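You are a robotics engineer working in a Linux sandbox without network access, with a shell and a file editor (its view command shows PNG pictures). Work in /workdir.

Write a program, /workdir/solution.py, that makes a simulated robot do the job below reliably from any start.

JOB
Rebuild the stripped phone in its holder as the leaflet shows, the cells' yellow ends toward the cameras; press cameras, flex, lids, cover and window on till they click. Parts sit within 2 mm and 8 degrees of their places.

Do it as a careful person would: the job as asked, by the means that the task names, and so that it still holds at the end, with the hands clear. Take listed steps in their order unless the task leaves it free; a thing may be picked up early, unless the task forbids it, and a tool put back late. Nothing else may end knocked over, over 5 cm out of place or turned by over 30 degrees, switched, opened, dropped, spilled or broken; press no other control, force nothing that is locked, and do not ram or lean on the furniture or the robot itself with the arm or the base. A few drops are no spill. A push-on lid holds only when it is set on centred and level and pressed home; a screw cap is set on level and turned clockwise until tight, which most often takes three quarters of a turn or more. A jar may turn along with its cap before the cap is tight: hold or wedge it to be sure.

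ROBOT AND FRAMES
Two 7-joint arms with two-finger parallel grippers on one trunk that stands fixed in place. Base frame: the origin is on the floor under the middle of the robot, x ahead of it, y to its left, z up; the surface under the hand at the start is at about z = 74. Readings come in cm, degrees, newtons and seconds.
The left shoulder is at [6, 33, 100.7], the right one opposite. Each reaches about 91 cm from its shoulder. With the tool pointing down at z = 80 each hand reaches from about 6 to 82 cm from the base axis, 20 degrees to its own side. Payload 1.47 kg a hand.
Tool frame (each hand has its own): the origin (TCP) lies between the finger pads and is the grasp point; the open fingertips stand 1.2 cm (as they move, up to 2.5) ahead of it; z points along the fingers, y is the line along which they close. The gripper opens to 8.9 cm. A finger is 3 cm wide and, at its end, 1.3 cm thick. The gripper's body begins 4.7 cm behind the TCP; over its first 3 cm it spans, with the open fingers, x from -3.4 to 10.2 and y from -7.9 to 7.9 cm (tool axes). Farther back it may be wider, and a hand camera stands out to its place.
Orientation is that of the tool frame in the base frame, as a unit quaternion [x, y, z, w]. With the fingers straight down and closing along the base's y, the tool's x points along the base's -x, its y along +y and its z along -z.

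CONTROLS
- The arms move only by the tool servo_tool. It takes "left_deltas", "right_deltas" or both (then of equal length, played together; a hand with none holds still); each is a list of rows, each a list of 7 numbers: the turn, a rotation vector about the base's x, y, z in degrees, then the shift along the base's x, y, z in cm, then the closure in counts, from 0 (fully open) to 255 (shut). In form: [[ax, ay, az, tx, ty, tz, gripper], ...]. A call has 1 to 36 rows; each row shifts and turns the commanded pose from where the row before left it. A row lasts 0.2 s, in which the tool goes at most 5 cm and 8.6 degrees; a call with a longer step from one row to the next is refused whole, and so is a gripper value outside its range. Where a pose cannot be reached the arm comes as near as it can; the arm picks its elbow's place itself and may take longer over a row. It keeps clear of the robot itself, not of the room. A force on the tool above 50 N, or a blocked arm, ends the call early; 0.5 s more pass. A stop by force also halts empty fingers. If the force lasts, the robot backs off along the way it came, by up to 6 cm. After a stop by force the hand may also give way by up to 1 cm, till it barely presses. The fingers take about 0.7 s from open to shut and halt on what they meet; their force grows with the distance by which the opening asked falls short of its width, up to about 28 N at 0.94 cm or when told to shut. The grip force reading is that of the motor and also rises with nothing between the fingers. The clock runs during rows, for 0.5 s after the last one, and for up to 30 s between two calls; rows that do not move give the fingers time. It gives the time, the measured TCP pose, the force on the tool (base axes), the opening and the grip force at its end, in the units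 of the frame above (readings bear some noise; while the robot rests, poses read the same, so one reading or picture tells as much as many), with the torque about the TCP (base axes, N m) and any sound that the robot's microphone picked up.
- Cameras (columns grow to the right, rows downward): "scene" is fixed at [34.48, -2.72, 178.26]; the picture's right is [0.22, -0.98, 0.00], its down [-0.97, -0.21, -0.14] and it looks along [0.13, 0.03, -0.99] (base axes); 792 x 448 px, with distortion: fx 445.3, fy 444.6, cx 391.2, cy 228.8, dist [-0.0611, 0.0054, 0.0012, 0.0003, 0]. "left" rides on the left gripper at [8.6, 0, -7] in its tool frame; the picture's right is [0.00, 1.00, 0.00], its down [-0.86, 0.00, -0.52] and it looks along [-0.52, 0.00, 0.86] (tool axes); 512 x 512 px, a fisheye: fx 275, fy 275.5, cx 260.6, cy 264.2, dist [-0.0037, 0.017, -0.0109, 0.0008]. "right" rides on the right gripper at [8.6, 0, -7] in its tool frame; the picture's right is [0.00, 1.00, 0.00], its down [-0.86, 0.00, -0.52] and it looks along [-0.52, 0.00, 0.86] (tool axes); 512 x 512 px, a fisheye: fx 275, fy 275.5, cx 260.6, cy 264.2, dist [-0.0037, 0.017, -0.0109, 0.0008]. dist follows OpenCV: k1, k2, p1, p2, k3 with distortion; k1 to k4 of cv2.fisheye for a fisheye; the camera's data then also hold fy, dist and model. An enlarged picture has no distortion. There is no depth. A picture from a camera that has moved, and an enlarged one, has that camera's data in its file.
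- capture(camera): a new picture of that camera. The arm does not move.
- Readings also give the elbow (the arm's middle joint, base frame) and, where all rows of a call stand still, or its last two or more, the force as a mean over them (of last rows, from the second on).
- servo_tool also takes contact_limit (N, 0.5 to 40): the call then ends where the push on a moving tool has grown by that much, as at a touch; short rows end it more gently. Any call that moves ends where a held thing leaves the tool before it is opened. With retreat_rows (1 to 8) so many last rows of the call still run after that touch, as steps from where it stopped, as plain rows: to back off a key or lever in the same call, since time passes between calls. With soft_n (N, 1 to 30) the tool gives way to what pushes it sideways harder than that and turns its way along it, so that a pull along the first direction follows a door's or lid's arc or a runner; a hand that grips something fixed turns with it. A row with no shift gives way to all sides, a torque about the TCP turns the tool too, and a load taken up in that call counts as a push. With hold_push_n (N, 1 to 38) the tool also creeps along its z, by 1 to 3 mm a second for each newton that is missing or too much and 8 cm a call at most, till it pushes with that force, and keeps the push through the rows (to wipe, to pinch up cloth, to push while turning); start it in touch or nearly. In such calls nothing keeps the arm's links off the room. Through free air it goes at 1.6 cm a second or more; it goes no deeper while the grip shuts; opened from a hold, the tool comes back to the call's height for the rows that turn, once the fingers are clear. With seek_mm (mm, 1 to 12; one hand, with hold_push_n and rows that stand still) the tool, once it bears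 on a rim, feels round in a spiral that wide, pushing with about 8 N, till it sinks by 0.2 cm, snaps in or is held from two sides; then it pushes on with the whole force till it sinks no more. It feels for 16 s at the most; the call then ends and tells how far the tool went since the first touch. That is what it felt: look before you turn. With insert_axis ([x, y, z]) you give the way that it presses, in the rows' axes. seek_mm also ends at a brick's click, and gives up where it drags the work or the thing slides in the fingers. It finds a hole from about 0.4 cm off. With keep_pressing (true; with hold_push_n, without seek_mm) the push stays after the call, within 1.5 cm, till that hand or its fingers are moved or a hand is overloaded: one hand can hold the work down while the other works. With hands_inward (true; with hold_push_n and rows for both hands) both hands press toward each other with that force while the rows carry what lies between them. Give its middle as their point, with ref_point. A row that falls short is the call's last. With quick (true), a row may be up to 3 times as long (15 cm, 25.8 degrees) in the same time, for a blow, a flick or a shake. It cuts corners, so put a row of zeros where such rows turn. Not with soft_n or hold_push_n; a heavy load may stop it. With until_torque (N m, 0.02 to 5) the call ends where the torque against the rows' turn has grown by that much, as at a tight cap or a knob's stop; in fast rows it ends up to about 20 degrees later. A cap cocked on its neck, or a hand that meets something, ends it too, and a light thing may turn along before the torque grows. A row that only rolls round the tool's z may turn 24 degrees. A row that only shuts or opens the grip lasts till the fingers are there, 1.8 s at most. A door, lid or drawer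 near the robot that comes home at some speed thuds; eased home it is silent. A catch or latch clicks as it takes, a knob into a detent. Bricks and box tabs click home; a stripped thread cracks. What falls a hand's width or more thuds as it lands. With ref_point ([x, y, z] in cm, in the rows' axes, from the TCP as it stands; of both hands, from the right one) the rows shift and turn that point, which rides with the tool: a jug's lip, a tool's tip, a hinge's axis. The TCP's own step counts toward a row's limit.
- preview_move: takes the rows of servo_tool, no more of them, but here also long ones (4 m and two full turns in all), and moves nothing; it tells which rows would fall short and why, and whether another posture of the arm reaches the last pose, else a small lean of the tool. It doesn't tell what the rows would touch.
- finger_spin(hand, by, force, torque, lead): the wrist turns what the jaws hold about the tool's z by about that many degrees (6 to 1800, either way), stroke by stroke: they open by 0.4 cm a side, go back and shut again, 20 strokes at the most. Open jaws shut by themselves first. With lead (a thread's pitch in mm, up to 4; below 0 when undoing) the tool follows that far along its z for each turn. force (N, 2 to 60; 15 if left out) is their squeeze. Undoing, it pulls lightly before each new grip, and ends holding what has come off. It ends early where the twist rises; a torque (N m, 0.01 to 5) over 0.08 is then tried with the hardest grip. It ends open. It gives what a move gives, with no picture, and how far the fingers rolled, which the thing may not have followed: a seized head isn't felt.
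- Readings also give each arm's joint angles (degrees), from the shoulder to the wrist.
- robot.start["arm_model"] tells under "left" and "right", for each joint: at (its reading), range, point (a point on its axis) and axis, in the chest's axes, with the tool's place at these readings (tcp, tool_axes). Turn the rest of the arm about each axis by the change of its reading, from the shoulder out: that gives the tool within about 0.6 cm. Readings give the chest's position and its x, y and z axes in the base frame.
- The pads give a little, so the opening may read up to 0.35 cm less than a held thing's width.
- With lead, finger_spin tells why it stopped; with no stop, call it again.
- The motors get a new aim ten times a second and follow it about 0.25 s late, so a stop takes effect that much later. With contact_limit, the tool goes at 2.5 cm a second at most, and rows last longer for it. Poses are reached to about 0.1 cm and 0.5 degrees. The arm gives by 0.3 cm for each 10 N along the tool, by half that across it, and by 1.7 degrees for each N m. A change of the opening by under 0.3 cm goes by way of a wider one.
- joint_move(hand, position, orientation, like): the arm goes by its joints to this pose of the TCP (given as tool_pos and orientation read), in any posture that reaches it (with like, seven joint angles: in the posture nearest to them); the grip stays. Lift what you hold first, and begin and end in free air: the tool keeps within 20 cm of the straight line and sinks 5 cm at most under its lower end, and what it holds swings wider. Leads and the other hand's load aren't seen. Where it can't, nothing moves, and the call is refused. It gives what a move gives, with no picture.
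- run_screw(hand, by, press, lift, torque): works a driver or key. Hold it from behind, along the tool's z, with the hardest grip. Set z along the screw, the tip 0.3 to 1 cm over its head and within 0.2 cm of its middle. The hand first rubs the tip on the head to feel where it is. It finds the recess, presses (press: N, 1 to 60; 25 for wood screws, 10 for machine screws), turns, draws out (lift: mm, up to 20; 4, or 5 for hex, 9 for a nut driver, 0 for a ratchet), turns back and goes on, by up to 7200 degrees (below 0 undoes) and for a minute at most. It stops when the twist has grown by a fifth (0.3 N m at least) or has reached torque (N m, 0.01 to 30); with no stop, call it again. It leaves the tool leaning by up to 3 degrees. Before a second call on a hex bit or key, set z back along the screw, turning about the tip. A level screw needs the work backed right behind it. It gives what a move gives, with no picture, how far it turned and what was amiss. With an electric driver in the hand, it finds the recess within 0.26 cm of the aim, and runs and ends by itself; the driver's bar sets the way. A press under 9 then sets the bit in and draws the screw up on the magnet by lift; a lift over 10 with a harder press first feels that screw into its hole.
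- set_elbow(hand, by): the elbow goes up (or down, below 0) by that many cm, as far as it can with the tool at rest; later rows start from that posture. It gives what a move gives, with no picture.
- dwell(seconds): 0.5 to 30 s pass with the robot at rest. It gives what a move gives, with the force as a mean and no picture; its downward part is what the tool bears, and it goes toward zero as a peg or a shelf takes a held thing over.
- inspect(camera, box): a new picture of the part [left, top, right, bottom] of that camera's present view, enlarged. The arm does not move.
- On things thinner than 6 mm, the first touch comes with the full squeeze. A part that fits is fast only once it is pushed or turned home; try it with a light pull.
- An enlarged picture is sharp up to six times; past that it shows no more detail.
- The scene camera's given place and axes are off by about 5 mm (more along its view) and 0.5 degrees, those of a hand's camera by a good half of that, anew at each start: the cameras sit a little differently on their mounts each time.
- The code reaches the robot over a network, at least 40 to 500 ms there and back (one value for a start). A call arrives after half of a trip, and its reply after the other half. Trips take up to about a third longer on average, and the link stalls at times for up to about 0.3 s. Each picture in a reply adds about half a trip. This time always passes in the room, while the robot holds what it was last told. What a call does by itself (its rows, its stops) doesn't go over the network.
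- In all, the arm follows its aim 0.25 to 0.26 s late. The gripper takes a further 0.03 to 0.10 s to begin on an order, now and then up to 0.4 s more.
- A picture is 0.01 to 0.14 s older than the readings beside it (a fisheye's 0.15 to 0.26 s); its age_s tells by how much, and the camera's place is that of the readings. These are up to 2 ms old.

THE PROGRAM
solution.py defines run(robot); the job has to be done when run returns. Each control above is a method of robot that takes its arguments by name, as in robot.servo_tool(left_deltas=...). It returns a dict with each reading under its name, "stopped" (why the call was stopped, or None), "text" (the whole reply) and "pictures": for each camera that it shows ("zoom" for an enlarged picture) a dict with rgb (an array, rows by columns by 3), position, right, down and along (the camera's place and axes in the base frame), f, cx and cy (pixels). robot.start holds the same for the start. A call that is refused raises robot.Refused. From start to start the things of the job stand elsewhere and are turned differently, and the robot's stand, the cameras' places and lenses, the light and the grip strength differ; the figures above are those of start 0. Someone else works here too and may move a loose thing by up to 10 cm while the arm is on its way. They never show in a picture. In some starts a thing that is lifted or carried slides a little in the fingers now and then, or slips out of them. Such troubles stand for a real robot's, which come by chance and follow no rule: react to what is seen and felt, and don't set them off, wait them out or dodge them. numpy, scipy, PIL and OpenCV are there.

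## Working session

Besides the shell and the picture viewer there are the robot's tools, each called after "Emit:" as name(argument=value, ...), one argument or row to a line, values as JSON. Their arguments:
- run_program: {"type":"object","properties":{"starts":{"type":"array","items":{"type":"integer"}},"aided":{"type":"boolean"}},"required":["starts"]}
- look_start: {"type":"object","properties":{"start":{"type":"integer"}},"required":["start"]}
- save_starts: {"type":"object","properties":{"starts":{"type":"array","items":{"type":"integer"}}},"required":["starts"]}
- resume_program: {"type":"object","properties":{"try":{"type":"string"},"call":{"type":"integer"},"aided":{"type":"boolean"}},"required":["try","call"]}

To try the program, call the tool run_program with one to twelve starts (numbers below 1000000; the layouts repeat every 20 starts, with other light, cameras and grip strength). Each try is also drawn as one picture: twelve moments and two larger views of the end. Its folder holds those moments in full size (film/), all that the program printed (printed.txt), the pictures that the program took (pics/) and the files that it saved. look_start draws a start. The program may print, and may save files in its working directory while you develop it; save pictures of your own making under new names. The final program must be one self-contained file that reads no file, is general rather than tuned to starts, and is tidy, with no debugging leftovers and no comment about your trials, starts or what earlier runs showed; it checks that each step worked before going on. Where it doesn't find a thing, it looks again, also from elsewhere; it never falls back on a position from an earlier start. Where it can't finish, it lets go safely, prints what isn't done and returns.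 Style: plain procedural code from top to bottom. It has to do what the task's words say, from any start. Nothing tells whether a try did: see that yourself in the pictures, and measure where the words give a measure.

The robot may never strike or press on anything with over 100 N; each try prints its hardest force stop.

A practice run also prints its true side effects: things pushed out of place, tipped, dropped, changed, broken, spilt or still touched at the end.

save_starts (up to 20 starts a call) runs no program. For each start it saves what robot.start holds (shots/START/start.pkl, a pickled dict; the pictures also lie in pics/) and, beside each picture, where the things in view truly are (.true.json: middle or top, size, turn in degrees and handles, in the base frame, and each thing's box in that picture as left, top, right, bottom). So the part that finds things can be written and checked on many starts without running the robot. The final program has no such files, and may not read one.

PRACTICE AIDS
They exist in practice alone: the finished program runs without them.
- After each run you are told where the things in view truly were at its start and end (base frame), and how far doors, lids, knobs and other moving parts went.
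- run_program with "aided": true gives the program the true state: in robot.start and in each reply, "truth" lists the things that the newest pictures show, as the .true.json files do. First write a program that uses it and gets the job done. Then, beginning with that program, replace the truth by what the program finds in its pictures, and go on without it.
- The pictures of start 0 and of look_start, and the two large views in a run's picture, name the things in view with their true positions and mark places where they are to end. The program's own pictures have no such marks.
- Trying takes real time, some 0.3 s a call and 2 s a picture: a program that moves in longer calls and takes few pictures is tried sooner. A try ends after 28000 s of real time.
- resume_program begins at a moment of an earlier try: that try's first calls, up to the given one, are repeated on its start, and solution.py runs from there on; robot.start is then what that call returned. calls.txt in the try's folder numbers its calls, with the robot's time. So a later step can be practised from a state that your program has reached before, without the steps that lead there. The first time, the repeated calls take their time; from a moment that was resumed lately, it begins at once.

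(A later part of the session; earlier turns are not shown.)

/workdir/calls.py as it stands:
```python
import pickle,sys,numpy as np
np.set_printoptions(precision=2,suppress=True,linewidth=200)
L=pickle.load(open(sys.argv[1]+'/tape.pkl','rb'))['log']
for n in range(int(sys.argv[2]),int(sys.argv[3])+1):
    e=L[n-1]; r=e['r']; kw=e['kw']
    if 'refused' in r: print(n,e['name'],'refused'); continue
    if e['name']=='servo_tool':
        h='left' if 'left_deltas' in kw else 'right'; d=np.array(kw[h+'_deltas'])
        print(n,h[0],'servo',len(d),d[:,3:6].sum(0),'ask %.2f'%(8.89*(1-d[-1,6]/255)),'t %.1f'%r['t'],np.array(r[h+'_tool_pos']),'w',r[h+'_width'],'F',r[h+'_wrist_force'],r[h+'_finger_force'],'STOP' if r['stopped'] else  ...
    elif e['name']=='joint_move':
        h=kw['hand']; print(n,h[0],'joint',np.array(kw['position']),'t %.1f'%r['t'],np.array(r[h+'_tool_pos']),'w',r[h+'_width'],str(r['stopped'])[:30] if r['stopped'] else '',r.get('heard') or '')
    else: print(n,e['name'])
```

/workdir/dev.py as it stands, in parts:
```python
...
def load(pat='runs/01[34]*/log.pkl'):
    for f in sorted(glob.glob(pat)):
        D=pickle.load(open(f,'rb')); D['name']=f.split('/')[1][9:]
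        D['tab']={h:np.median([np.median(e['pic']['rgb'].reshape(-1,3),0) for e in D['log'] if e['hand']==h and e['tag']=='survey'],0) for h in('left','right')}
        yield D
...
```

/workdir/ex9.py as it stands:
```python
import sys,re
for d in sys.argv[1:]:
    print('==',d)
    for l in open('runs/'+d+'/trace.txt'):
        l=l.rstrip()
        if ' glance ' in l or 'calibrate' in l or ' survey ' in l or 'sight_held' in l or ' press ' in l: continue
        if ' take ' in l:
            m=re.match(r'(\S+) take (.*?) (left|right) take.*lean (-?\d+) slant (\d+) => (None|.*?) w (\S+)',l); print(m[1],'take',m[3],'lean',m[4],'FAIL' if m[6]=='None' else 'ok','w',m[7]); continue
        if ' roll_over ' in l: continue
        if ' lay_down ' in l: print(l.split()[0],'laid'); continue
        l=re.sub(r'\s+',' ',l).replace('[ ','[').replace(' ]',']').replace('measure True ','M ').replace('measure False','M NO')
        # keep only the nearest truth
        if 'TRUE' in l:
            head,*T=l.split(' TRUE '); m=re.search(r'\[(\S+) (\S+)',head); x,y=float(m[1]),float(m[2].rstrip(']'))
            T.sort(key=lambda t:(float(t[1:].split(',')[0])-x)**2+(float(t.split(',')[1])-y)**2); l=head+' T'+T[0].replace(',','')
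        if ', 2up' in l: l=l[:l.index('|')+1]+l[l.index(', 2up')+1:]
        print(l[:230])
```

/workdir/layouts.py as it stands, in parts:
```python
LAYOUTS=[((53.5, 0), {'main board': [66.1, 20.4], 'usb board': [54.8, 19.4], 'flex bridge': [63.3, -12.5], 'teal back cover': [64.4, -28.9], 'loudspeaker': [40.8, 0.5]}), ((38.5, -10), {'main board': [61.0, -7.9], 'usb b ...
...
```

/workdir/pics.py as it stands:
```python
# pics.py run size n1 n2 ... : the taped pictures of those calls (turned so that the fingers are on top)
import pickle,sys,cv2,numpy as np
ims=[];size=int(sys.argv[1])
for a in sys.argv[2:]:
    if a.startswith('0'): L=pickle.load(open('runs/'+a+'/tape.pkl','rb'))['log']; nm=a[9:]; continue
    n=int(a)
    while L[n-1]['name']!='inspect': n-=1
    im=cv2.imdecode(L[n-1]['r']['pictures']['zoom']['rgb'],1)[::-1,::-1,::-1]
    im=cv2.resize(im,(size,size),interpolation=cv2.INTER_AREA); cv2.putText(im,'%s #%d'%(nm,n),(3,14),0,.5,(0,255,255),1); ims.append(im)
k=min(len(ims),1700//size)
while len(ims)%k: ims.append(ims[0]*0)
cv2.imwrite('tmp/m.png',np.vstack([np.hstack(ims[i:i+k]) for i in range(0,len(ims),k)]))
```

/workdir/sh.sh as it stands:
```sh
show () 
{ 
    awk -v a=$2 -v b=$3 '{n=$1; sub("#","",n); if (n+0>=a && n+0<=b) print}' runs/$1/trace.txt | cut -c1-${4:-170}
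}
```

View /workdir/tmp/m.png

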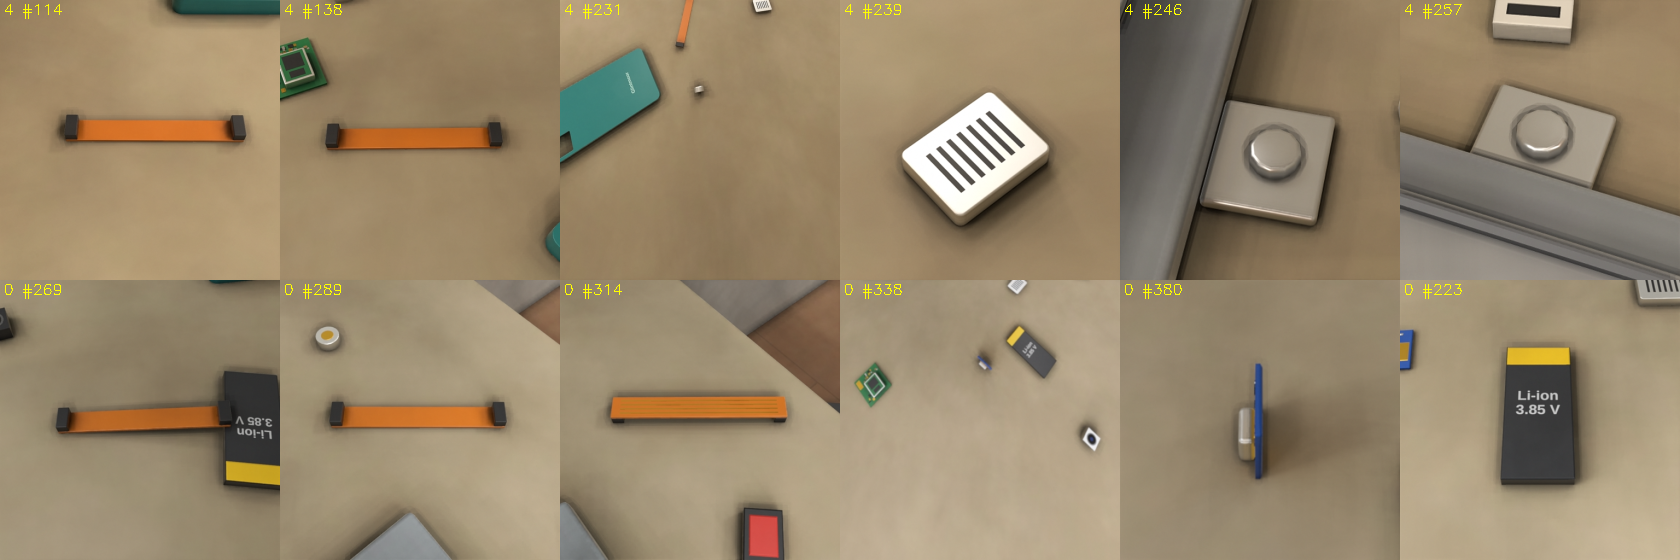

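```bash
cd /workdir && python3 - <<'E'
import pickle,numpy as np
L=pickle.load(open('runs/024_start8/tape.pkl','rb'))['log']
for n in range(326,344):
    e=L[n-1]; r=e['r']
    if 'right_elbow' in r and e['name']!='inspect': print(n,e['name'],len(e['kw'].get('right_deltas',[])),r['right_tool_pos'],r['right_elbow'],r['right_joint angles'],str(r['stopped'])[:30])
E
python3 ex9.py 024_start12 024_start19 | cut -c1-200; python3 pics.py 420 024_start8 370 373 395 398
```

```text
327 joint_move 0 [31.19, -21.7, 81.58] [0.38, -35.81, 129.68] [24.4, -22.0, -0.3, 166.9, -0.1, 35.1, 124.3] None
328 servo_tool 12 [31.24, -21.73, 81.66] [20.37, -22.65, 124.54] [31.1, 26.7, 18.2, 125.1, -32.6, 94.0, 171.0] None
329 servo_tool 1 [31.23, -21.74, 81.66] [20.37, -22.65, 124.54] [31.1, 26.7, 18.2, 125.1, -32.6, 94.0, 170.9] None
330 servo_tool 9 [31.27, -21.72, 77.7] [22.3, -21.0, 122.42] [32.0, 33.0, 16.8, 123.7, -34.2, 90.2, 173.8] None
332 servo_tool 1 [31.11, -21.52, 77.61] [22.18, -20.93, 122.38] [32.2, 32.8, 17.0, 123.9, -34.2, 90.2, 173.9] None
333 servo_tool 18 [31.11, -21.56, 76.08] [22.95, -20.24, 121.74] [32.6, 35.1, 16.4, 123.3, -34.7, 88.8, 174.8] stopped in row 17 (right hand)
334 servo_tool 8 [30.99, -21.69, 76.2] [22.95, -20.24, 121.74] [32.6, 35.1, 16.4, 123.4, -34.6, 88.9, 174.8] None
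335 servo_tool 5 [30.88, -21.62, 77.39] [22.29, -20.77, 122.63] [32.5, 33.2, 16.7, 124.0, -34.1, 89.8, 174.0] None
337 servo_tool 5 [31.01, -21.65, 81.76] [19.88, -22.44, 124.82] [32.3, 26.2, 17.5, 125.4, -32.3, 93.9, 170.6] None
338 servo_tool 19 [30.16, -24.76, 81.38] [-3.09, -42.04, 127.66] [29.8, -33.0, -36.2, 176.8, 25.1, 29.3, 75.8] stopped in row 19 (right hand)
339 servo_tool 3 [30.18, -24.69, 78.45] [1.52, -42.68, 128.49] [43.9, -26.6, -48.7, 176.5, 32.3, 20.9, 67.6] None
340 servo_tool 21 [30.24, -24.87, 78.32] [1.76, -42.81, 128.24] [44.3, -26.3, -49.5, 176.5, 33.0, 20.4, 67.1] stopped in row 3 (right hand):
341 servo_tool 3 [30.24, -24.88, 78.33] [1.76, -42.81, 128.24] [44.2, -26.3, -49.3, 176.5, 33.0, 20.3, 67.4] None
342 servo_tool 2 [30.29, -24.93, 79.38] [0.02, -42.7, 128.42] [38.5, -28.6, -44.7, 176.8, 29.6, 23.3, 70.5] None
343 servo_tool 1 [30.16, -25.0, 81.59] [-3.68, -41.88, 127.36] [28.7, -34.3, -36.0, 177.1, 23.5, 29.9, 77.5] None
== 024_start12
#66 M copper lid [36.8 24.32 74.34] y-0.5 t14.3 raised | 2up 0.82 z0.3 t14 T[36.8 24.4 74.6] top 75.10 y180 t15
#71 M speaker lid [44.34 -17.85 74.36] y98.5 t14.6 raised | 2up 0.85 z0.4 t15 T[44.4 -17.8 74.5] top 75.00 y98 t14
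#76 M cell [35.93 26.72 74.01] y-17.4 t0.0 flat | 2up 0.81 z-0.1 t1 T[36.0 26.7 74.3] top 74.50 y-17 t0
#82 M cover [51.46 -35.17 74.01] y162.6 t0.0 flat | up 0.91 z-0.0 t0 T[51.4 -35.0 74.5] top 75.00 y163 t0
#87 M motor [43.63 -16.45 74.01] y-13.1 t0.0 flat | 2up 0.88 z0.0 t2 T[43.6 -16.4 74.3] top 74.50 y-5 t0
#91 M front camera [51.18 21.49 74.01] y34.7 t0.0 flat | up 0.98 z0.0 t0 T[51.1 21.4 74.3] top 74.50 y125 t0
#99 take left lean 0 ok w 1.77
#108 laid
#121 take left lean 0 ok w 1.78
#128 laid
 REFUSED it found no way there; nothing moved
PART usb board
#135 M usb board [51.77 -18.49 74.01] y122.4 t0.0 flat | up 0.94 z0.0 t0 T[51.7 -18.5 74.3] top 74.50 y122 t0
#144 take right lean 0 ok w 0.92
#151 laid
#155 M usb board [44.09 -26.63 74.01] y129.4 t0.0 flat | up 0.94 z0.1 t0 T[44.1 -26.6 74.3] top 74.50 y129 t0
#165 take right lean 0 ok w 0.93
#172 laid
#176 M usb board [32.2 -21.03 74.01] y169.8 t0.0 flat | up 0.94 z-0.1 t0 T[32.0 -21.0 74.3] top 74.50 y170 t0
#186 take right lean 65 FAIL w 1.46
#192 look_for usb board [32.2 -21.03 74.26]: usb board 0.68 [31.6 -21.] z0.2 T[31.6 -21.0 74.3] top 74.50 y173 t0
#201 M usb board [31.6 -20.96 74.01] y172.9 t0.0 flat | 2up 0.77 z0.1 t1, 2down 0.70 z-0.1 t5, 2end 0.40 z0.4 t35, 2side 0.27 z-0.0 t6 T[31.6 -21.0 74.3] top 74.50 y173 t0
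#211 take right lean 65 ok w 1.90
 #213 servo_tool the right forearm leant on something, up to 84 N | stopped in row 18: the arm was blocked (forearm on something outside); the commanded pose is now the measured one
#221 look_for usb board [31.6 -20.96 74.26]: usb board upside down 0.65 [31.6 -20.9] z-0.3 T[31.5 -21.1 74.3] top 74.50 y-9 t180
#229 M usb board upside down [31.6 -21.06 74.01] y81.3 t0.0 flat | 2up 0.00 z0.3 t3, 2down 0.88 z0.1 t4, 2end 0.09 z-0.2 t8, 2side 0.45 z-0.1 t24 T[31.5 -21.1 74.3] top 74.50 y-9 t180
#241 take right lean 65 ok w 1.89
 #243 servo_tool the right forearm leant on something, up to 24 N | stopped in row 18: the arm was blocked (forearm on something outside); the commanded pose is now the measured one
#251 look_for usb board [31.6 -21.06 74.26]: usb board upside down 0.67 [31.7 -18.8] z-0.2 T[31.7 -18.9 74.3] top 74.50 y-7 t180
#259 M usb board upside down [31.7 -19.02 74.01] y82.6 t0.0 flat | 2up 0.00 z0.3 t2, 2down 0.91 z-0.0 t1, 2end 0.01 z-0.2 t47, 2side 0.47 z-0.1 t22 T[31.7 -18.9 74.3] top 74.50 y-7 t180
#269 take right lean 0 ok w 1.92
#278 laid
#285 M usb board upside down [42.64 -26.89 74.01] y9.4 t0.0 flat | 2up 0.00 z0.4 t1, 2down 0.88 z0.1 t3, 2end 0.18 z0.1 t37, 2side 0.42 z-0.2 t25 T[42.5 -27.0 74.3] top 74.50 y-80 t180
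#297 take right lean 65 ok w 1.88
#307 look_for usb board [42.64 -26.89 74.26]: T[42.6 -25.9 74.9] top 75.90 y-80 t90
#319 M usb board on its side [42.76 -26.04 74.01] y99.9 t0.0 flat | 2up 0.35 z-0.1 t1, 2down 0.22 z1.3 t33, 2end 0.73 z0.0 t10, 2side 0.76 z-0.0 t0 T[42.6 -25.9 74.9] top 75.90 y-80 t90
#331 take right lean 65 ok w 1.87
#340 look_for usb board [42.76 -26.04 74.96]: usb board 0.67 [42.7 -26.2] z-0.1 T[42.7 -26.2 74.3] top 74.50 y-80 t0
#347 M usb board [42.8 -26.22 74.01] y-79.7 t0.0 flat | 2up 0.93 z0.0 t0, 2down 0.94 z-0.3 t1, 2end 0.00 z-0.3 t4, 2side 0.35 z-0.3 t13 T[42.7 -26.2 74.3] top 74.50 y-80 t0
RIGHTED usb board
PART front camera
#351 M front camera [51.22 21.38 74.01] y34.7 t0.0 flat | up 0.98 z0.0 t0 T[51.1 21.4 74.3] top 74.50 y125 t0
#362 take left lean 0 ok w 0.93
#369 laid
#372 M front camera [44.61 14.83 74.01] y69.7 t0.0 flat | up 0.98 z0.1 t0 T[44.6 15.0 74.3] top 74.50 y160 t0
#382 take left lean 65 ok w 0.90
#391 look_for front camera [44.61 14.83 74.26]: front camera on its side 0.75 [44.5 14.4] z0.2; front camera upside down 0.46 [36.2 4.6] z-0.5; front camera upside down 0.44 [37.9 25.7] z-0.7 T[44.5 1
#396 M front camera on its side [44.51 14.38 74.01] y70.9 t0.0 flat | 2up 0.00 z0.6 t32, 2down 0.65 z0.3 t52, 2side 0.84 z0.1 t0 T[44.5 14.5 74.4] top 74.90 y161 t90
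#406 take left lean 65 ok w 0.92
#415 look_for front camera [44.51 14.38 74.46]: front camera upside down 0.59 [44.5 14.] z-0.7; front camera upside down 0.46 [36.2 4.6] z-0.5; front camera upside down 0.44 [37.9 25.7] z-0.7 T[44.5 1
#420 M front camera upside down [44.57 13.95 74.01] y71.1 t0.0 flat | 2up 0.00 z-0.0 t0, 2down 0.82 z0.1 t2, 2side 0.67 z-0.0 t35 T[44.5 14.0 74.3] top 74.50 y-19 t180
#430 take left lean 65 ok w 0.92
#439 look_for front camera [44.57 13.95 74.25]: front camera 0.55 [44.7 14.1] z0.2; front camera upside down 0.46 [36.2 4.6] z-0.5; front camera upside down 0.44 [37.9 25.7] z-0.7 T[44.7 14.2 74.3] to
#444 M front camera [44.74 14.05 74.01] y69.0 t0.0 flat | 2up 0.96 z0.1 t0, 2down 0.96 z0.1 t0, 2side 0.76 z-0.0 t37 T[44.7 14.2 74.3] top 74.50 y159 t0
RIGHTED front camera
PART cell
#447 M cell [36.02 26.71 74.01] y-16.6 t0.0 flat | up 0.93 z-0.2 t0 T[36.1 26.8 74.3] top 74.50 y-17 t0
#455 take left lean 0 ok w 2.41
#462 laid
#465 M cell [32.54 14.94 74.01] y-0.2 t0.0 flat | up 0.91 z-0.1 t0 T[32.6 15.0 74.3] top 74.50 y0 t0
#477 take left lean 65 ok w 5.41
#487 look_for cell [32.54 14.94 74.29]: cell 0.84 [34.3 6.2] z-0.2; cell on its side 0.65 [32.4 13.6] z0.0; cell upside down 0.28 [23.3 14.1] z-0.0 T[32.5 13.7 75.2] top 76.40 y0 t90
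#495 M cell on its side [32.44 13.64 74.01] y89.7 t0.0 flat | 2up 0.27 z1.0 t14, 2down 0.32 z1.0 t15, 2side 0.82 z-0.1 t1 T[32.5 13.7 75.2] top 76.40 y0 t90
#505 take left lean 65 ok w 5.41
#514 look_for cell [32.44 13.64 75.21]: cell 0.84 [34.3 6.2] z-0.2; cell upside down 0.61 [32.4 13.9] z0.0; cell upside down 0.32 [23.3 13.3] z-0.2 T[32.4 13.9 74.3] top 74.60 y180 t180
#522 M cell upside down [32.39 13.85 74.01] y-0.1 t0.0 flat | 2up 0.11 z0.1 t6, 2down 0.74 z-0.0 t11, 2side 0.45 z0.6 t2 T[32.4 13.9 74.3] top 74.60 y180 t180
#534 take left lean 65 ok w 5.41
#544 look_for cell [32.39 13.85 74.28]: cell 0.84 [34.3 6.2] z-0.2; cell on its side 0.73 [32.4 12.6] z-0.0; cell upside down 0.32 [23.3 13.3] z-0.2 T[32.4 12.7 75.2] top 76.40 y0 t90
#552 M cell on its side [32.45 12.63 74.01] y89.6 t0.0 flat | 2up 0.13 z0.8 t13, 2down 0.36 z1.7 t19, 2side 0.85 z0.1 t0 T[32.4 12.7 75.2] top 76.40 y0 t90
#564 take left lean 65 ok w 5.40
#573 look_for cell [32.45 12.63 75.21]: cell 0.84 [34.3 6.2] z-0.2; cell 0.73 [32.5 13.] z-0.2; cell upside down 0.32 [23.3 13.3] z-0.2 T[32.5 13.0 74.3] top 74.50 y0 t0
#580 M cell upside down [34.46 6.3 74.01] y124.4 t0.0 flat | 2up 0.76 z0.2 t2, 2down 0.79 z0.2 t2, 2side 0.39 z-0.2 t11 T[34.4 6.3 74.3] top 74.50 y-55 t0
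#591 take left lean 65 ok w 5.42
#602 look_for cell [34.46 6.3 74.28]: cell 0.73 [32.5 13.] z-0.2; cell on its side 0.48 [35.2 7.2] z0.0; cell on its side 0.40 [42.5 -1.7] z1.2 T[35.3 6.9 75.2] top 76.40 y-55 t90
#609 M cell on its side [35.35 6.86 74.01] y34.7 t0.0 flat | 2up 0.50 z-0.2 t5, 2down 0.62 z-0.2 t5, 2side 0.86 z0.0 t1 T[35.3 6.9 75.2] top 76.40 y-55 t90
#618 take left lean 0 ok w 0.55
#625 laid
#630 M cell on its side [52.53 16.85 74.01] y50.0 t0.0 flat | 2up 0.03 z1.3 t5, 2down 0.43 z-0.1 t21, 2side 0.84 z0.0 t1 T[52.5 17.0 75.2] top 76.40 y-40 t90
#640 take left lean 65 ok w 5.40
#649 look_for cell [52.53 16.85 75.21]: cell 0.73 [32.5 13.] z-0.2; cell 0.71 [52.9 17.2] z-0.2; cell on its side 0.40 [42.5 -1.7] z1.2 T[52.9 17.2 74.3] top 74.50 y-39 t0
#656 M cell [32.44 12.97 74.01] y-0.8 t0.0 flat | 2up 0.77 z-0.1 t2, 2down 0.79 z-0.0 t1, 2side 0.41 z-0.1 t2 T[32.5 13.0 74.3] top 74.50 y0 t0
RIGHTED cell
cpu 115 calls 658 t 1205
== 024_start19
#67 M cell [24.11 0.87 73.99] y-73.7 t0.0 flat | 2up 0.80 z0.1 t2 T[24.2 0.8 74.3] top 74.50 y-74 t0
#71 M cover [40.53 -37.75 73.99] y170.0 t0.0 flat | up 0.89 z0.1 t0 T[40.5 -37.8 74.5] top 75.00 y170 t0
#75 M window [36.04 1.15 74.79] y40.3 t21.7 raised | 2up 0.67 z0.8 t22 T[36.1 1.2 74.9] top 75.90 y44 t27
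#79 M speaker lid [24.37 4.52 74.4] y159.4 t20.0 raised | 2up 0.95 z0.4 t20 T[24.4 4.5 74.5] top 75.00 y-20 t19
#83 M copper lid [38.62 -9.49 75.12] y70.0 t2.3 raised | 2up 0.80 z1.1 t2 T[38.6 -9.5 75.4] top 75.60 y249 t0
#90 take right lean 0 FAIL w 1.79
#101 M copper lid [38.67 -9.49 75.19] y69.5 t1.0 raised | 2up 0.89 z1.2 t1 T[38.6 -9.5 75.4] top 75.60 y249 t0
#108 take right lean 0 FAIL w 1.24
#119 M copper lid [38.67 -9.46 75.2] y69.3 t0.9 raised | 2up 0.86 z1.2 t1 T[38.6 -9.5 75.4] top 75.60 y249 t0
#126 take right lean 0 FAIL w 1.24
#137 M copper lid [38.61 -9.43 75.36] y69.2 t0.2 raised | 2up 0.90 z1.4 t0 T[38.6 -9.5 75.4] top 75.60 y249 t0
#144 take right lean 0 FAIL w 1.73
#156 M copper lid [38.57 -9.43 75.25] y69.1 t1.0 raised | 2up 0.86 z1.2 t1 T[38.6 -9.5 75.4] top 75.60 y249 t0
#163 take right lean 0 FAIL w 1.79
#174 M copper lid [38.67 -9.45 75.35] y70.1 t2.9 raised | 2up 0.81 z1.3 t3 T[38.6 -9.5 75.4] top 75.60 y249 t0
#181 take right lean 0 FAIL w 1.24
#192 M copper lid [38.64 -9.45 75.17] y69.3 t1.2 raised | 2up 0.84 z1.2 t1 T[38.6 -9.5 75.4] top 75.60 y249 t0
#199 take right lean 0 FAIL w 1.20
#210 M copper lid [38.57 -9.48 75.19] y69.2 t1.9 raised | 2up 0.80 z1.2 t2 T[38.6 -9.5 75.4] top 75.60 y249 t0
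#217 take right lean 0 FAIL w 1.76
#229 M copper lid [38.58 -9.45 75.15] y69.2 t1.5 raised | 2up 0.84 z1.2 t2 T[38.6 -9.5 75.4] top 75.60 y249 t0
#236 take right lean 0 FAIL w 1.80
#247 M copper lid [38.55 -9.42 75.15] y69.2 t1.0 raised | 2up 0.79 z1.2 t1 T[38.6 -9.5 75.4] top 75.60 y249 t0
#254 take right lean 0 FAIL w 1.23
#265 M copper lid [38.63 -9.5 75.04] y69.5 t1.5 raised | 2up 0.81 z1.0 t2 T[38.6 -9.5 75.4] top 75.60 y249 t0
#272 take right lean 0 FAIL w 1.76
#283 M copper lid [38.64 -9.39 75.23] y69.6 t1.3 raised | 2up 0.82 z1.2 t1 T[38.6 -9.5 75.4] top 75.60 y249 t0
#290 take right lean 0 FAIL w 1.25
PART main board
#299 M main board [28.84 16.26 73.99] y-106.4 t0.0 flat | up 0.95 z0.0 t0 T[28.8 16.2 74.3] top 74.50 y254 t0
#307 take right lean 0 ok w 1.89
#315 laid
#319 M main board [30.06 -22.56 73.99] y-100.1 t0.0 flat | up 0.96 z0.1 t0 T[30.0 -22.6 74.3] top 74.50 y260 t0
#329 take right lean 65 FAIL w 2.72
#335 look_for main board [30.06 -22.56 74.27]: main board 0.70 [30. -22.5] z0.0 T[30.0 -22.6 74.3] top 74.50 y260 t0
#343 M main board [30.07 -22.72 73.99] y-100.0 t0.0 flat | 2up 0.78 z-0.0 t1, 2down 0.53 z0.4 t37 T[30.0 -22.6 74.3] top 74.50 y260 t0
#353 take right lean 65 FAIL w 2.73
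#359 look_for main board [30.07 -22.72 74.27]: main board 0.68 [29.9 -22.6] z0.0 T[30.0 -22.6 74.3] top 74.50 y260 t0
#367 M main board [30.02 -22.53 73.99] y-100.2 t0.0 flat | 2up 0.92 z0.0 t0, 2down 0.55 z0.6 t21 T[30.0 -22.6 74.3] top 74.50 y260 t0
#377 take right lean 65 FAIL w 2.68
#383 look_for main board [30.02 -22.53 74.27]: main board 0.69 [30.1 -22.6] z0.0 T[30.0 -22.6 74.3] top 74.50 y260 t0
#391 M main board [30.01 -22.64 73.99] y-100.2 t0.0 flat | 2up 0.78 z-0.2 t1, 2down 0.52 z0.3 t20 T[30.0 -22.6 74.3] top 74.50 y260 t0
UNTURNED main board
PART window
#396 M window [36.13 1.25 74.78] y41.4 t27.6 raised | 2up 0.68 z0.8 t28 T[36.1 1.2 74.9] top 75.90 y44 t27
#402 take right lean 0 FAIL w 3.26
#410 M window [36.07 1.15 74.78] y41.0 t27.5 raised | 2up 0.77 z0.8 t28 T[36.1 1.2 74.9] top 75.90 y44 t27
#417 take right lean 0 FAIL w 1.50
#425 M window [35.89 1.52 74.68] y40.0 t23.3 raised | 2up 0.78 z0.7 t23 T[35.7 1.6 74.7] top 75.60 y41 t21
#432 take right lean 0 FAIL w 3.25
#440 M window [35.91 2.09 74.09] y38.3 t6.0 raised | 2up 0.91 z0.1 t6 T[35.8 2.0 74.3] top 74.60 y38 t6
#447 take right lean 0 FAIL w 3.36
#455 M window [35.82 2.07 74.18] y38.3 t4.9 raised | 2up 0.69 z0.2 t5 T[35.8 2.0 74.3] top 74.60 y38 t6
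UNTURNED window
PART earpiece
#457 M earpiece [45.82 16.64 73.99] y132.9 t0.0 flat | up 0.98 z0.0 t0 T[45.8 16.6 74.3] top 74.50 y133 t0
#465 take right lean 0 ok w 0.79
#472 laid
#475 M earpiece [47.69 13.21 73.99] y130.2 t0.0 flat | up 0.99 z0.0 t0 T[47.6 13.2 74.3] top 74.50 y130 t0
#488 take left lean 65 ok w 0.80
#498 look_for earpiece [47.69 13.21 74.24]: earpiece on its side 0.77 [47.1 12.9] z0.5; earpiece on its side 0.49 [38. 10.9] z0.0; earpiece 0.37 [24.1 0.5] z-0.5 T[47.1 12.8 74.8] top 75.60 y130 t90
#503 M earpiece on its side [47.1 12.83 73.99] y41.1 t0.0 flat | 2up 0.46 z0.4 t27, 2down 0.53 z1.1 t9, 2end 0.50 z-0.0 t0, 2side 0.85 z-0.1 t1 T[47.1 12.8 74.8] top 75.60 y130 t90
#513 take left lean 65 ok w 0.80
#522 look_for earpiece [47.1 12.83 74.79]: earpiece upside down 0.91 [47.2 12.8] z-0.1; earpiece on its side 0.49 [38. 10.9] z0.0; earpiece 0.37 [24.1 0.5] z-0.5 T[47.1 12.8 74.3] top 74.50 y-49 t180
#527 M earpiece upside down [47.1 12.76 73.99] y131.0 t0.0 flat | 2up 0.36 z-0.1 t0, 2down 0.94 z-0.0 t0, 2end 0.57 z-0.2 t11, 2side 0.45 z3.4 t36 T[47.1 12.8 74.3] top 74.50 y-49 t180
#536 take left lean 0 ok w 1.58
#543 laid
#548 M earpiece upside down [43.65 4.87 73.99] y119.7 t0.0 flat | 2up 0.32 z0.1 t0, 2down 0.87 z0.1 t1, 2end 0.59 z0.0 t46, 2side 0.45 z2.3 t38 T[43.6 4.9 74.3] top 74.50 y120 t180
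#561 take right lean 65 ok w 1.60
#573 look_for earpiece [43.65 4.87 74.23]: earpiece 0.89 [43.9 4.6] z0.2; earpiece on its end 0.55 [39.4 0.8] z3.4; earpiece on its end 0.52 [40.1 1.4] z4.3 T[43.8 4.6 74.3] top 74.50 y119 t0
#577 M earpiece [43.86 4.59 73.99] y119.4 t0.0 flat | 2up 0.96 z0.1 t1, 2down 0.95 z0.1 t1, 2end 0.76 z-0.0 t30, 2side 0.58 z0.1 t2 T[43.8 4.6 74.3] top 74.50 y119 t0
RIGHTED earpiece
cpu 119 calls 579 t 944
```

View /workdir/tmp/m.png

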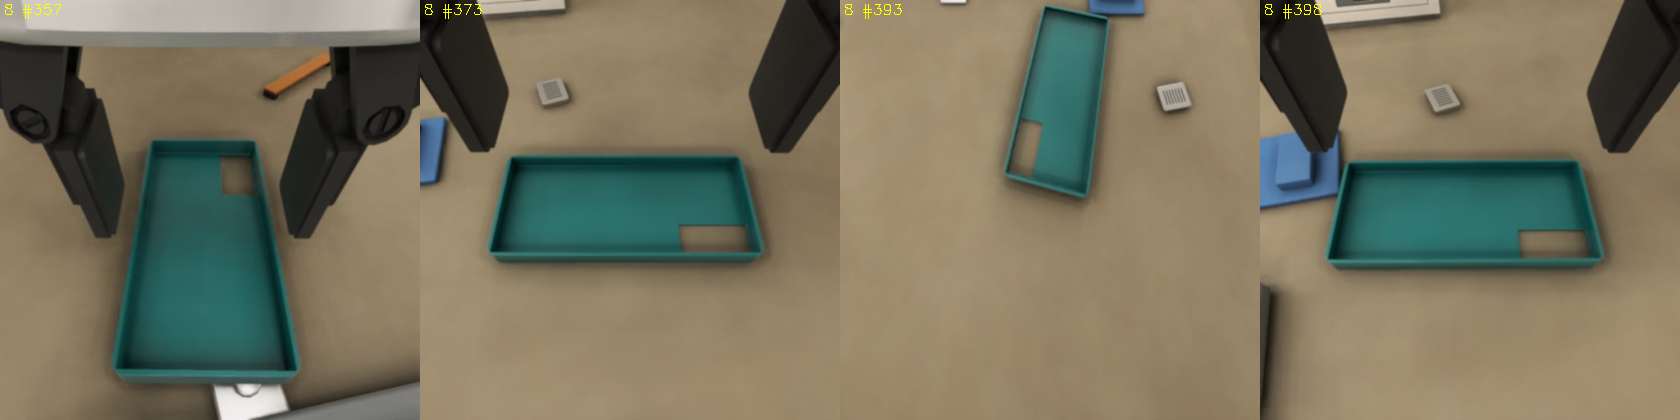

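```bash
cd /workdir && source sh.sh; show 024_start19 83 130 200 | grep take; show 024_start19 396 450 200 | grep take; python3 calls.py runs/024_start19 84 110;  python3 pics.py 340 024_start19 83 87 105 396 399 | tail -1; python3 calls.py runs/024_start12 126 133
```

```text
#90 take copper lid right take 180 put None off 0.00 w 2.2 room -1.23/0.00 depth 0.35 gap 0.00 lean 0 slant 1 => None w 1.79
#108 take copper lid right take 90 put None off 0.00 w 1.7 room -1.16/0.00 depth 0.34 gap 0.00 lean 0 slant 1 => None w 1.24
#126 take copper lid right take 90 put None off 0.00 w 1.7 room -1.16/0.00 depth 0.34 gap 0.00 lean 0 slant 0 => None w 1.24
#402 take window right take 270 put None off 0.00 w 3.8 room 0.09/0.00 depth 0.78 gap 0.00 lean 0 slant 14 => None w 3.26
#417 take window right take 180 put None off 0.00 w 2.1 room 0.09/0.00 depth 0.75 gap 0.00 lean 0 slant 24 => None w 1.50
#432 take window right take 270 put None off 0.00 w 3.8 room 0.01/0.00 depth 0.63 gap 0.00 lean 0 slant 9 => None w 3.25
#447 take window right take 270 put None off -0.66 w 3.8 room -0.56/0.00 depth 0.34 gap 0.00 lean 0 slant 0 => None w 3.36
84 r joint [38.62 -9.47 81.59] t 138.2 [38.62 -9.39 81.59] w 8.89  
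85 r servo 1 [0. 0. 0.] ask 3.00 t 139.4 [38.62 -9.39 81.6 ] w 2.98 F [1.1, 0.7, 0.1] 0.1  
86 r servo 7 [ 0.  0. -3.] ask 3.00 t 141.3 [38.57 -9.4  79.29] w 2.98 F [-0.9, -0.6, 1.0] 0.2 STOP 
87 inspect
88 r servo 1 [ 0.02 -0.03  0.  ] ask 3.00 t 142.2 [38.56 -9.41 79.29] w 2.98 F [-1.1, -0.3, 0.1] 0.1  
89 r servo 16 [ 0.    0.   -1.44] ask 3.00 t 143.3 [38.58 -9.4  79.29] w 2.98 F [-0.3, -0.4, 0.8] 0.1 STOP 
90 r servo 4 [0. 0. 0.] ask 1.75 t 144.8 [38.58 -9.39 79.32] w 1.79 F [-0.1, 0.5, 0.3] 0.0  
91 r servo 3 [0. 0. 0.] ask 2.19 t 146.0 [38.58 -9.39 79.32] w 2.2 F [-0.2, 0.0, -0.6] 0.1  
92 r servo 2 [0. 0. 1.] ask 2.19 t 147.0 [38.61 -9.42 80.45] w 2.2 F [-0.2, -0.1, 0.6] 0.1  
93 r servo 1 [0.  0.  1.3] ask 2.19 t 147.8 [38.63 -9.37 81.64] w 2.2 F [0.1, 0.6, 0.5] 0.1  
94 r joint [34.24 -4.67 93.99] t 150.2 [34.19 -4.66 94.06] w 2.2  
95 r joint [31.95 -6.97 93.99] t 151.1 [31.96 -6.96 93.98] w 2.2  
96 inspect
97 r joint [38.62 -9.47 81.59] t 153.6 [38.66 -9.57 81.45] w 2.2  
98 r servo 2 [0. 0. 0.] ask 8.89 t 155.2 [38.69 -9.54 81.48] w 8.83 F [-0.3, 0.0, 0.3] 0.0  
99 inspect
100 r joint [38.62 -9.48 81.59] t 158.1 [38.69 -9.53 81.49] w 8.83  
101 inspect
102 r joint [38.67 -9.49 81.59] t 163.1 [38.7  -9.54 81.49] w 8.83  
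103 r servo 1 [0. 0. 0.] ask 2.50 t 164.5 [38.7  -9.53 81.49] w 2.5 F [-0.6, 0.5, 0.7] 0.1  
104 r servo 7 [ 0.    0.   -2.92] ask 2.50 t 166.4 [38.61 -9.47 79.32] w 2.5 F [0.2, 0.5, -0.3] 0.1 STOP 
105 inspect
106 r servo 1 [ 0.01 -0.04  0.  ] ask 2.50 t 167.4 [38.79 -9.47 79.42] w 2.5 F [-0.5, 0.0, 0.5] 0.1  
107 r servo 15 [ 0.    0.   -1.38] ask 2.50 t 168.5 [38.78 -9.49 79.42] w 2.5 F [0.6, -0.2, 0.4] 0.2 STOP 
108 r servo 4 [0. 0. 0.] ask 1.25 t 170.1 [38.78 -9.5  79.43] w 1.24 F [-0.2, -0.4, -0.1] 0.0  
109 r servo 3 [0. 0. 0.] ask 1.64 t 171.2 [38.78 -9.5  79.44] w 1.65 F [0.5, 0.5, 0.6] 0.0  
110 r servo 2 [0. 0. 1.] ask 1.64 t 172.2 [38.73 -9.48 80.4 ] w 1.65 F [-0.2, 0.6, 0.1] 0.0  
126 l servo 3 [0. 0. 0.] ask 2.18 t 226.2 [ 40.42 -21.03  76.86] w 2.19 F [0.5, 0.2, -0.2] 0.1  
127 l servo 2 [0. 0. 1.] ask 2.18 t 227.2 [ 40.36 -21.    77.73] w 2.19 F [0.4, 0.3, -0.3] 0.1  
128 l servo 2 [0.   0.   3.75] ask 2.18 t 228.3 [ 40.38 -20.91  81.43] w 2.19 F [-0.8, 0.5, -0.3] 0.0  
129 joint_move refused
130 l joint [ 32.  58. 104.] t 231.6 [ 32.03  57.82 103.98] w 2.19  
131 r joint [ 45.95 -30.95 104.  ] t 232.5 [ 45.84 -30.93 104.16] w 8.85  
132 r joint [ 45.49 -14.4   94.01] t 237.2 [ 45.58 -14.37  94.05] w 8.85  
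133 inspect
```

View /workdir/tmp/m.png

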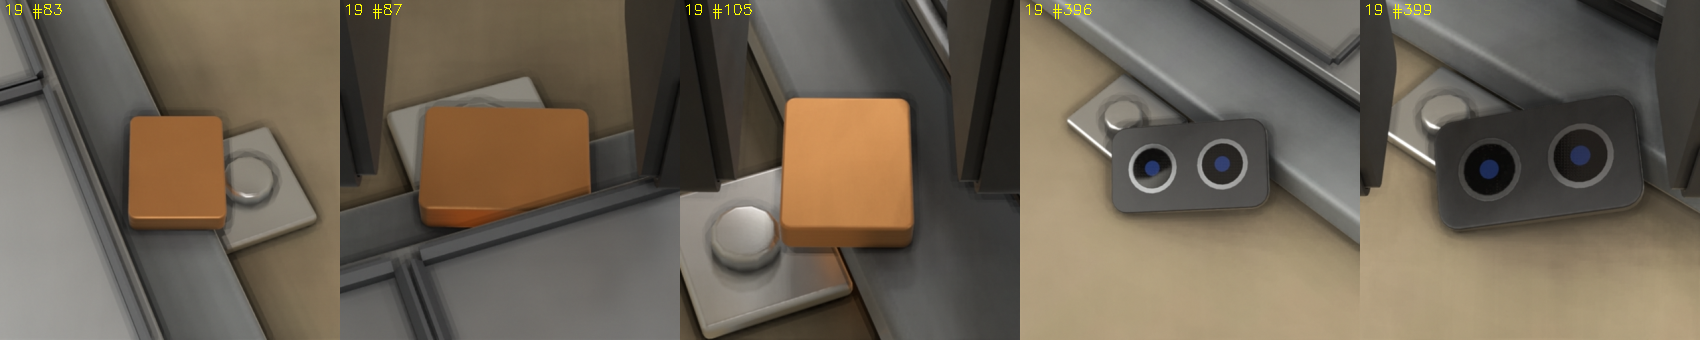

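```bash
cd /workdir && export OMP_NUM_THREADS=1 && python3 - <<'E'
import json,glob,numpy as np
from layouts import LAYOUTS
for s in range(20):
    T={}
    for f in glob.glob(f'shots/{s}/pics/*.true.json'):
        J=json.load(open(f)); J=J if isinstance(J,list) else J.get('things',J)
        for t in J: T[t['name'],tuple(np.round(t['centre']))]=t
    H=LAYOUTS[s][0]
    out=[]
    for t in T.values():
        if t['name'] in('end guide','thumb nut','laminating mould','parts rest') or 'foot_top_z' not in t: continue
        if abs(t['centre'][1]-H[1])>36: continue
        if t.get('tilt',0)>2 or t['foot_top_z'][0]>74.15: out.append('%s (%.1f,%.1f) z%.1f t%d y%d'%(t['name'],t['centre'][0]-H[0],t['centre'][1]-H[1],t['foot_top_z'][0]-74,t.get('tilt',0),(t['yaw']+90)%180))
    print(s,'; '.join(out))
print(t)
E
```

```text
0 copper shield lid (-12.5,1.7) z0.0 t16 y131
1 camera window (11.1,-32.5) z-0.2 t24 y40
2 speaker lid (15.4,-6.9) z1.1 t1 y154; teal back cover (3.6,-23.1) z0.0 t4 y170
3 
4 
5 
6 speaker lid (8.6,2.4) z0.0 t51 y88
7 camera window (-6.8,3.8) z1.2 t0 y44
8 
9 copper shield lid (-6.5,-26.4) z0.0 t37 y28; speaker lid (8.3,3.2) z0.0 t50 y13
10 flex bridge (6.4,-7.0) z0.0 t10 y96
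11 copper shield lid (6.7,-5.6) z0.0 t41 y7
12 copper shield lid (-6.7,29.4) z0.0 t15 y0; speaker lid (0.9,-12.8) z0.0 t14 y98
13 usb board (-3.6,18.3) z0.0 t19 y81
14 
15 camera window (-9.2,20.6) z0.5 t0 y89
16 speaker lid (-6.8,4.2) z1.2 t0 y125
17 earpiece (-12.6,12.1) z0.0 t19 y22
18 camera window (9.1,-4.2) z-0.2 t24 y152
19 copper shield lid (0.1,-4.5) z1.2 t0 y69; speaker lid (-14.1,9.5) z0.0 t19 y160; camera window (-2.4,6.2) z-0.2 t27 y44
{'name': 'thumb nut', 'centre': [53.0, 32.7, 74.8], 'size': [3.0, 3.0, 1.6], 'yaw': 90.0, 'tilt': 0, 'foot_top_z': [74.0, 75.6], 'box': [314, 249, 337, 272]}
```

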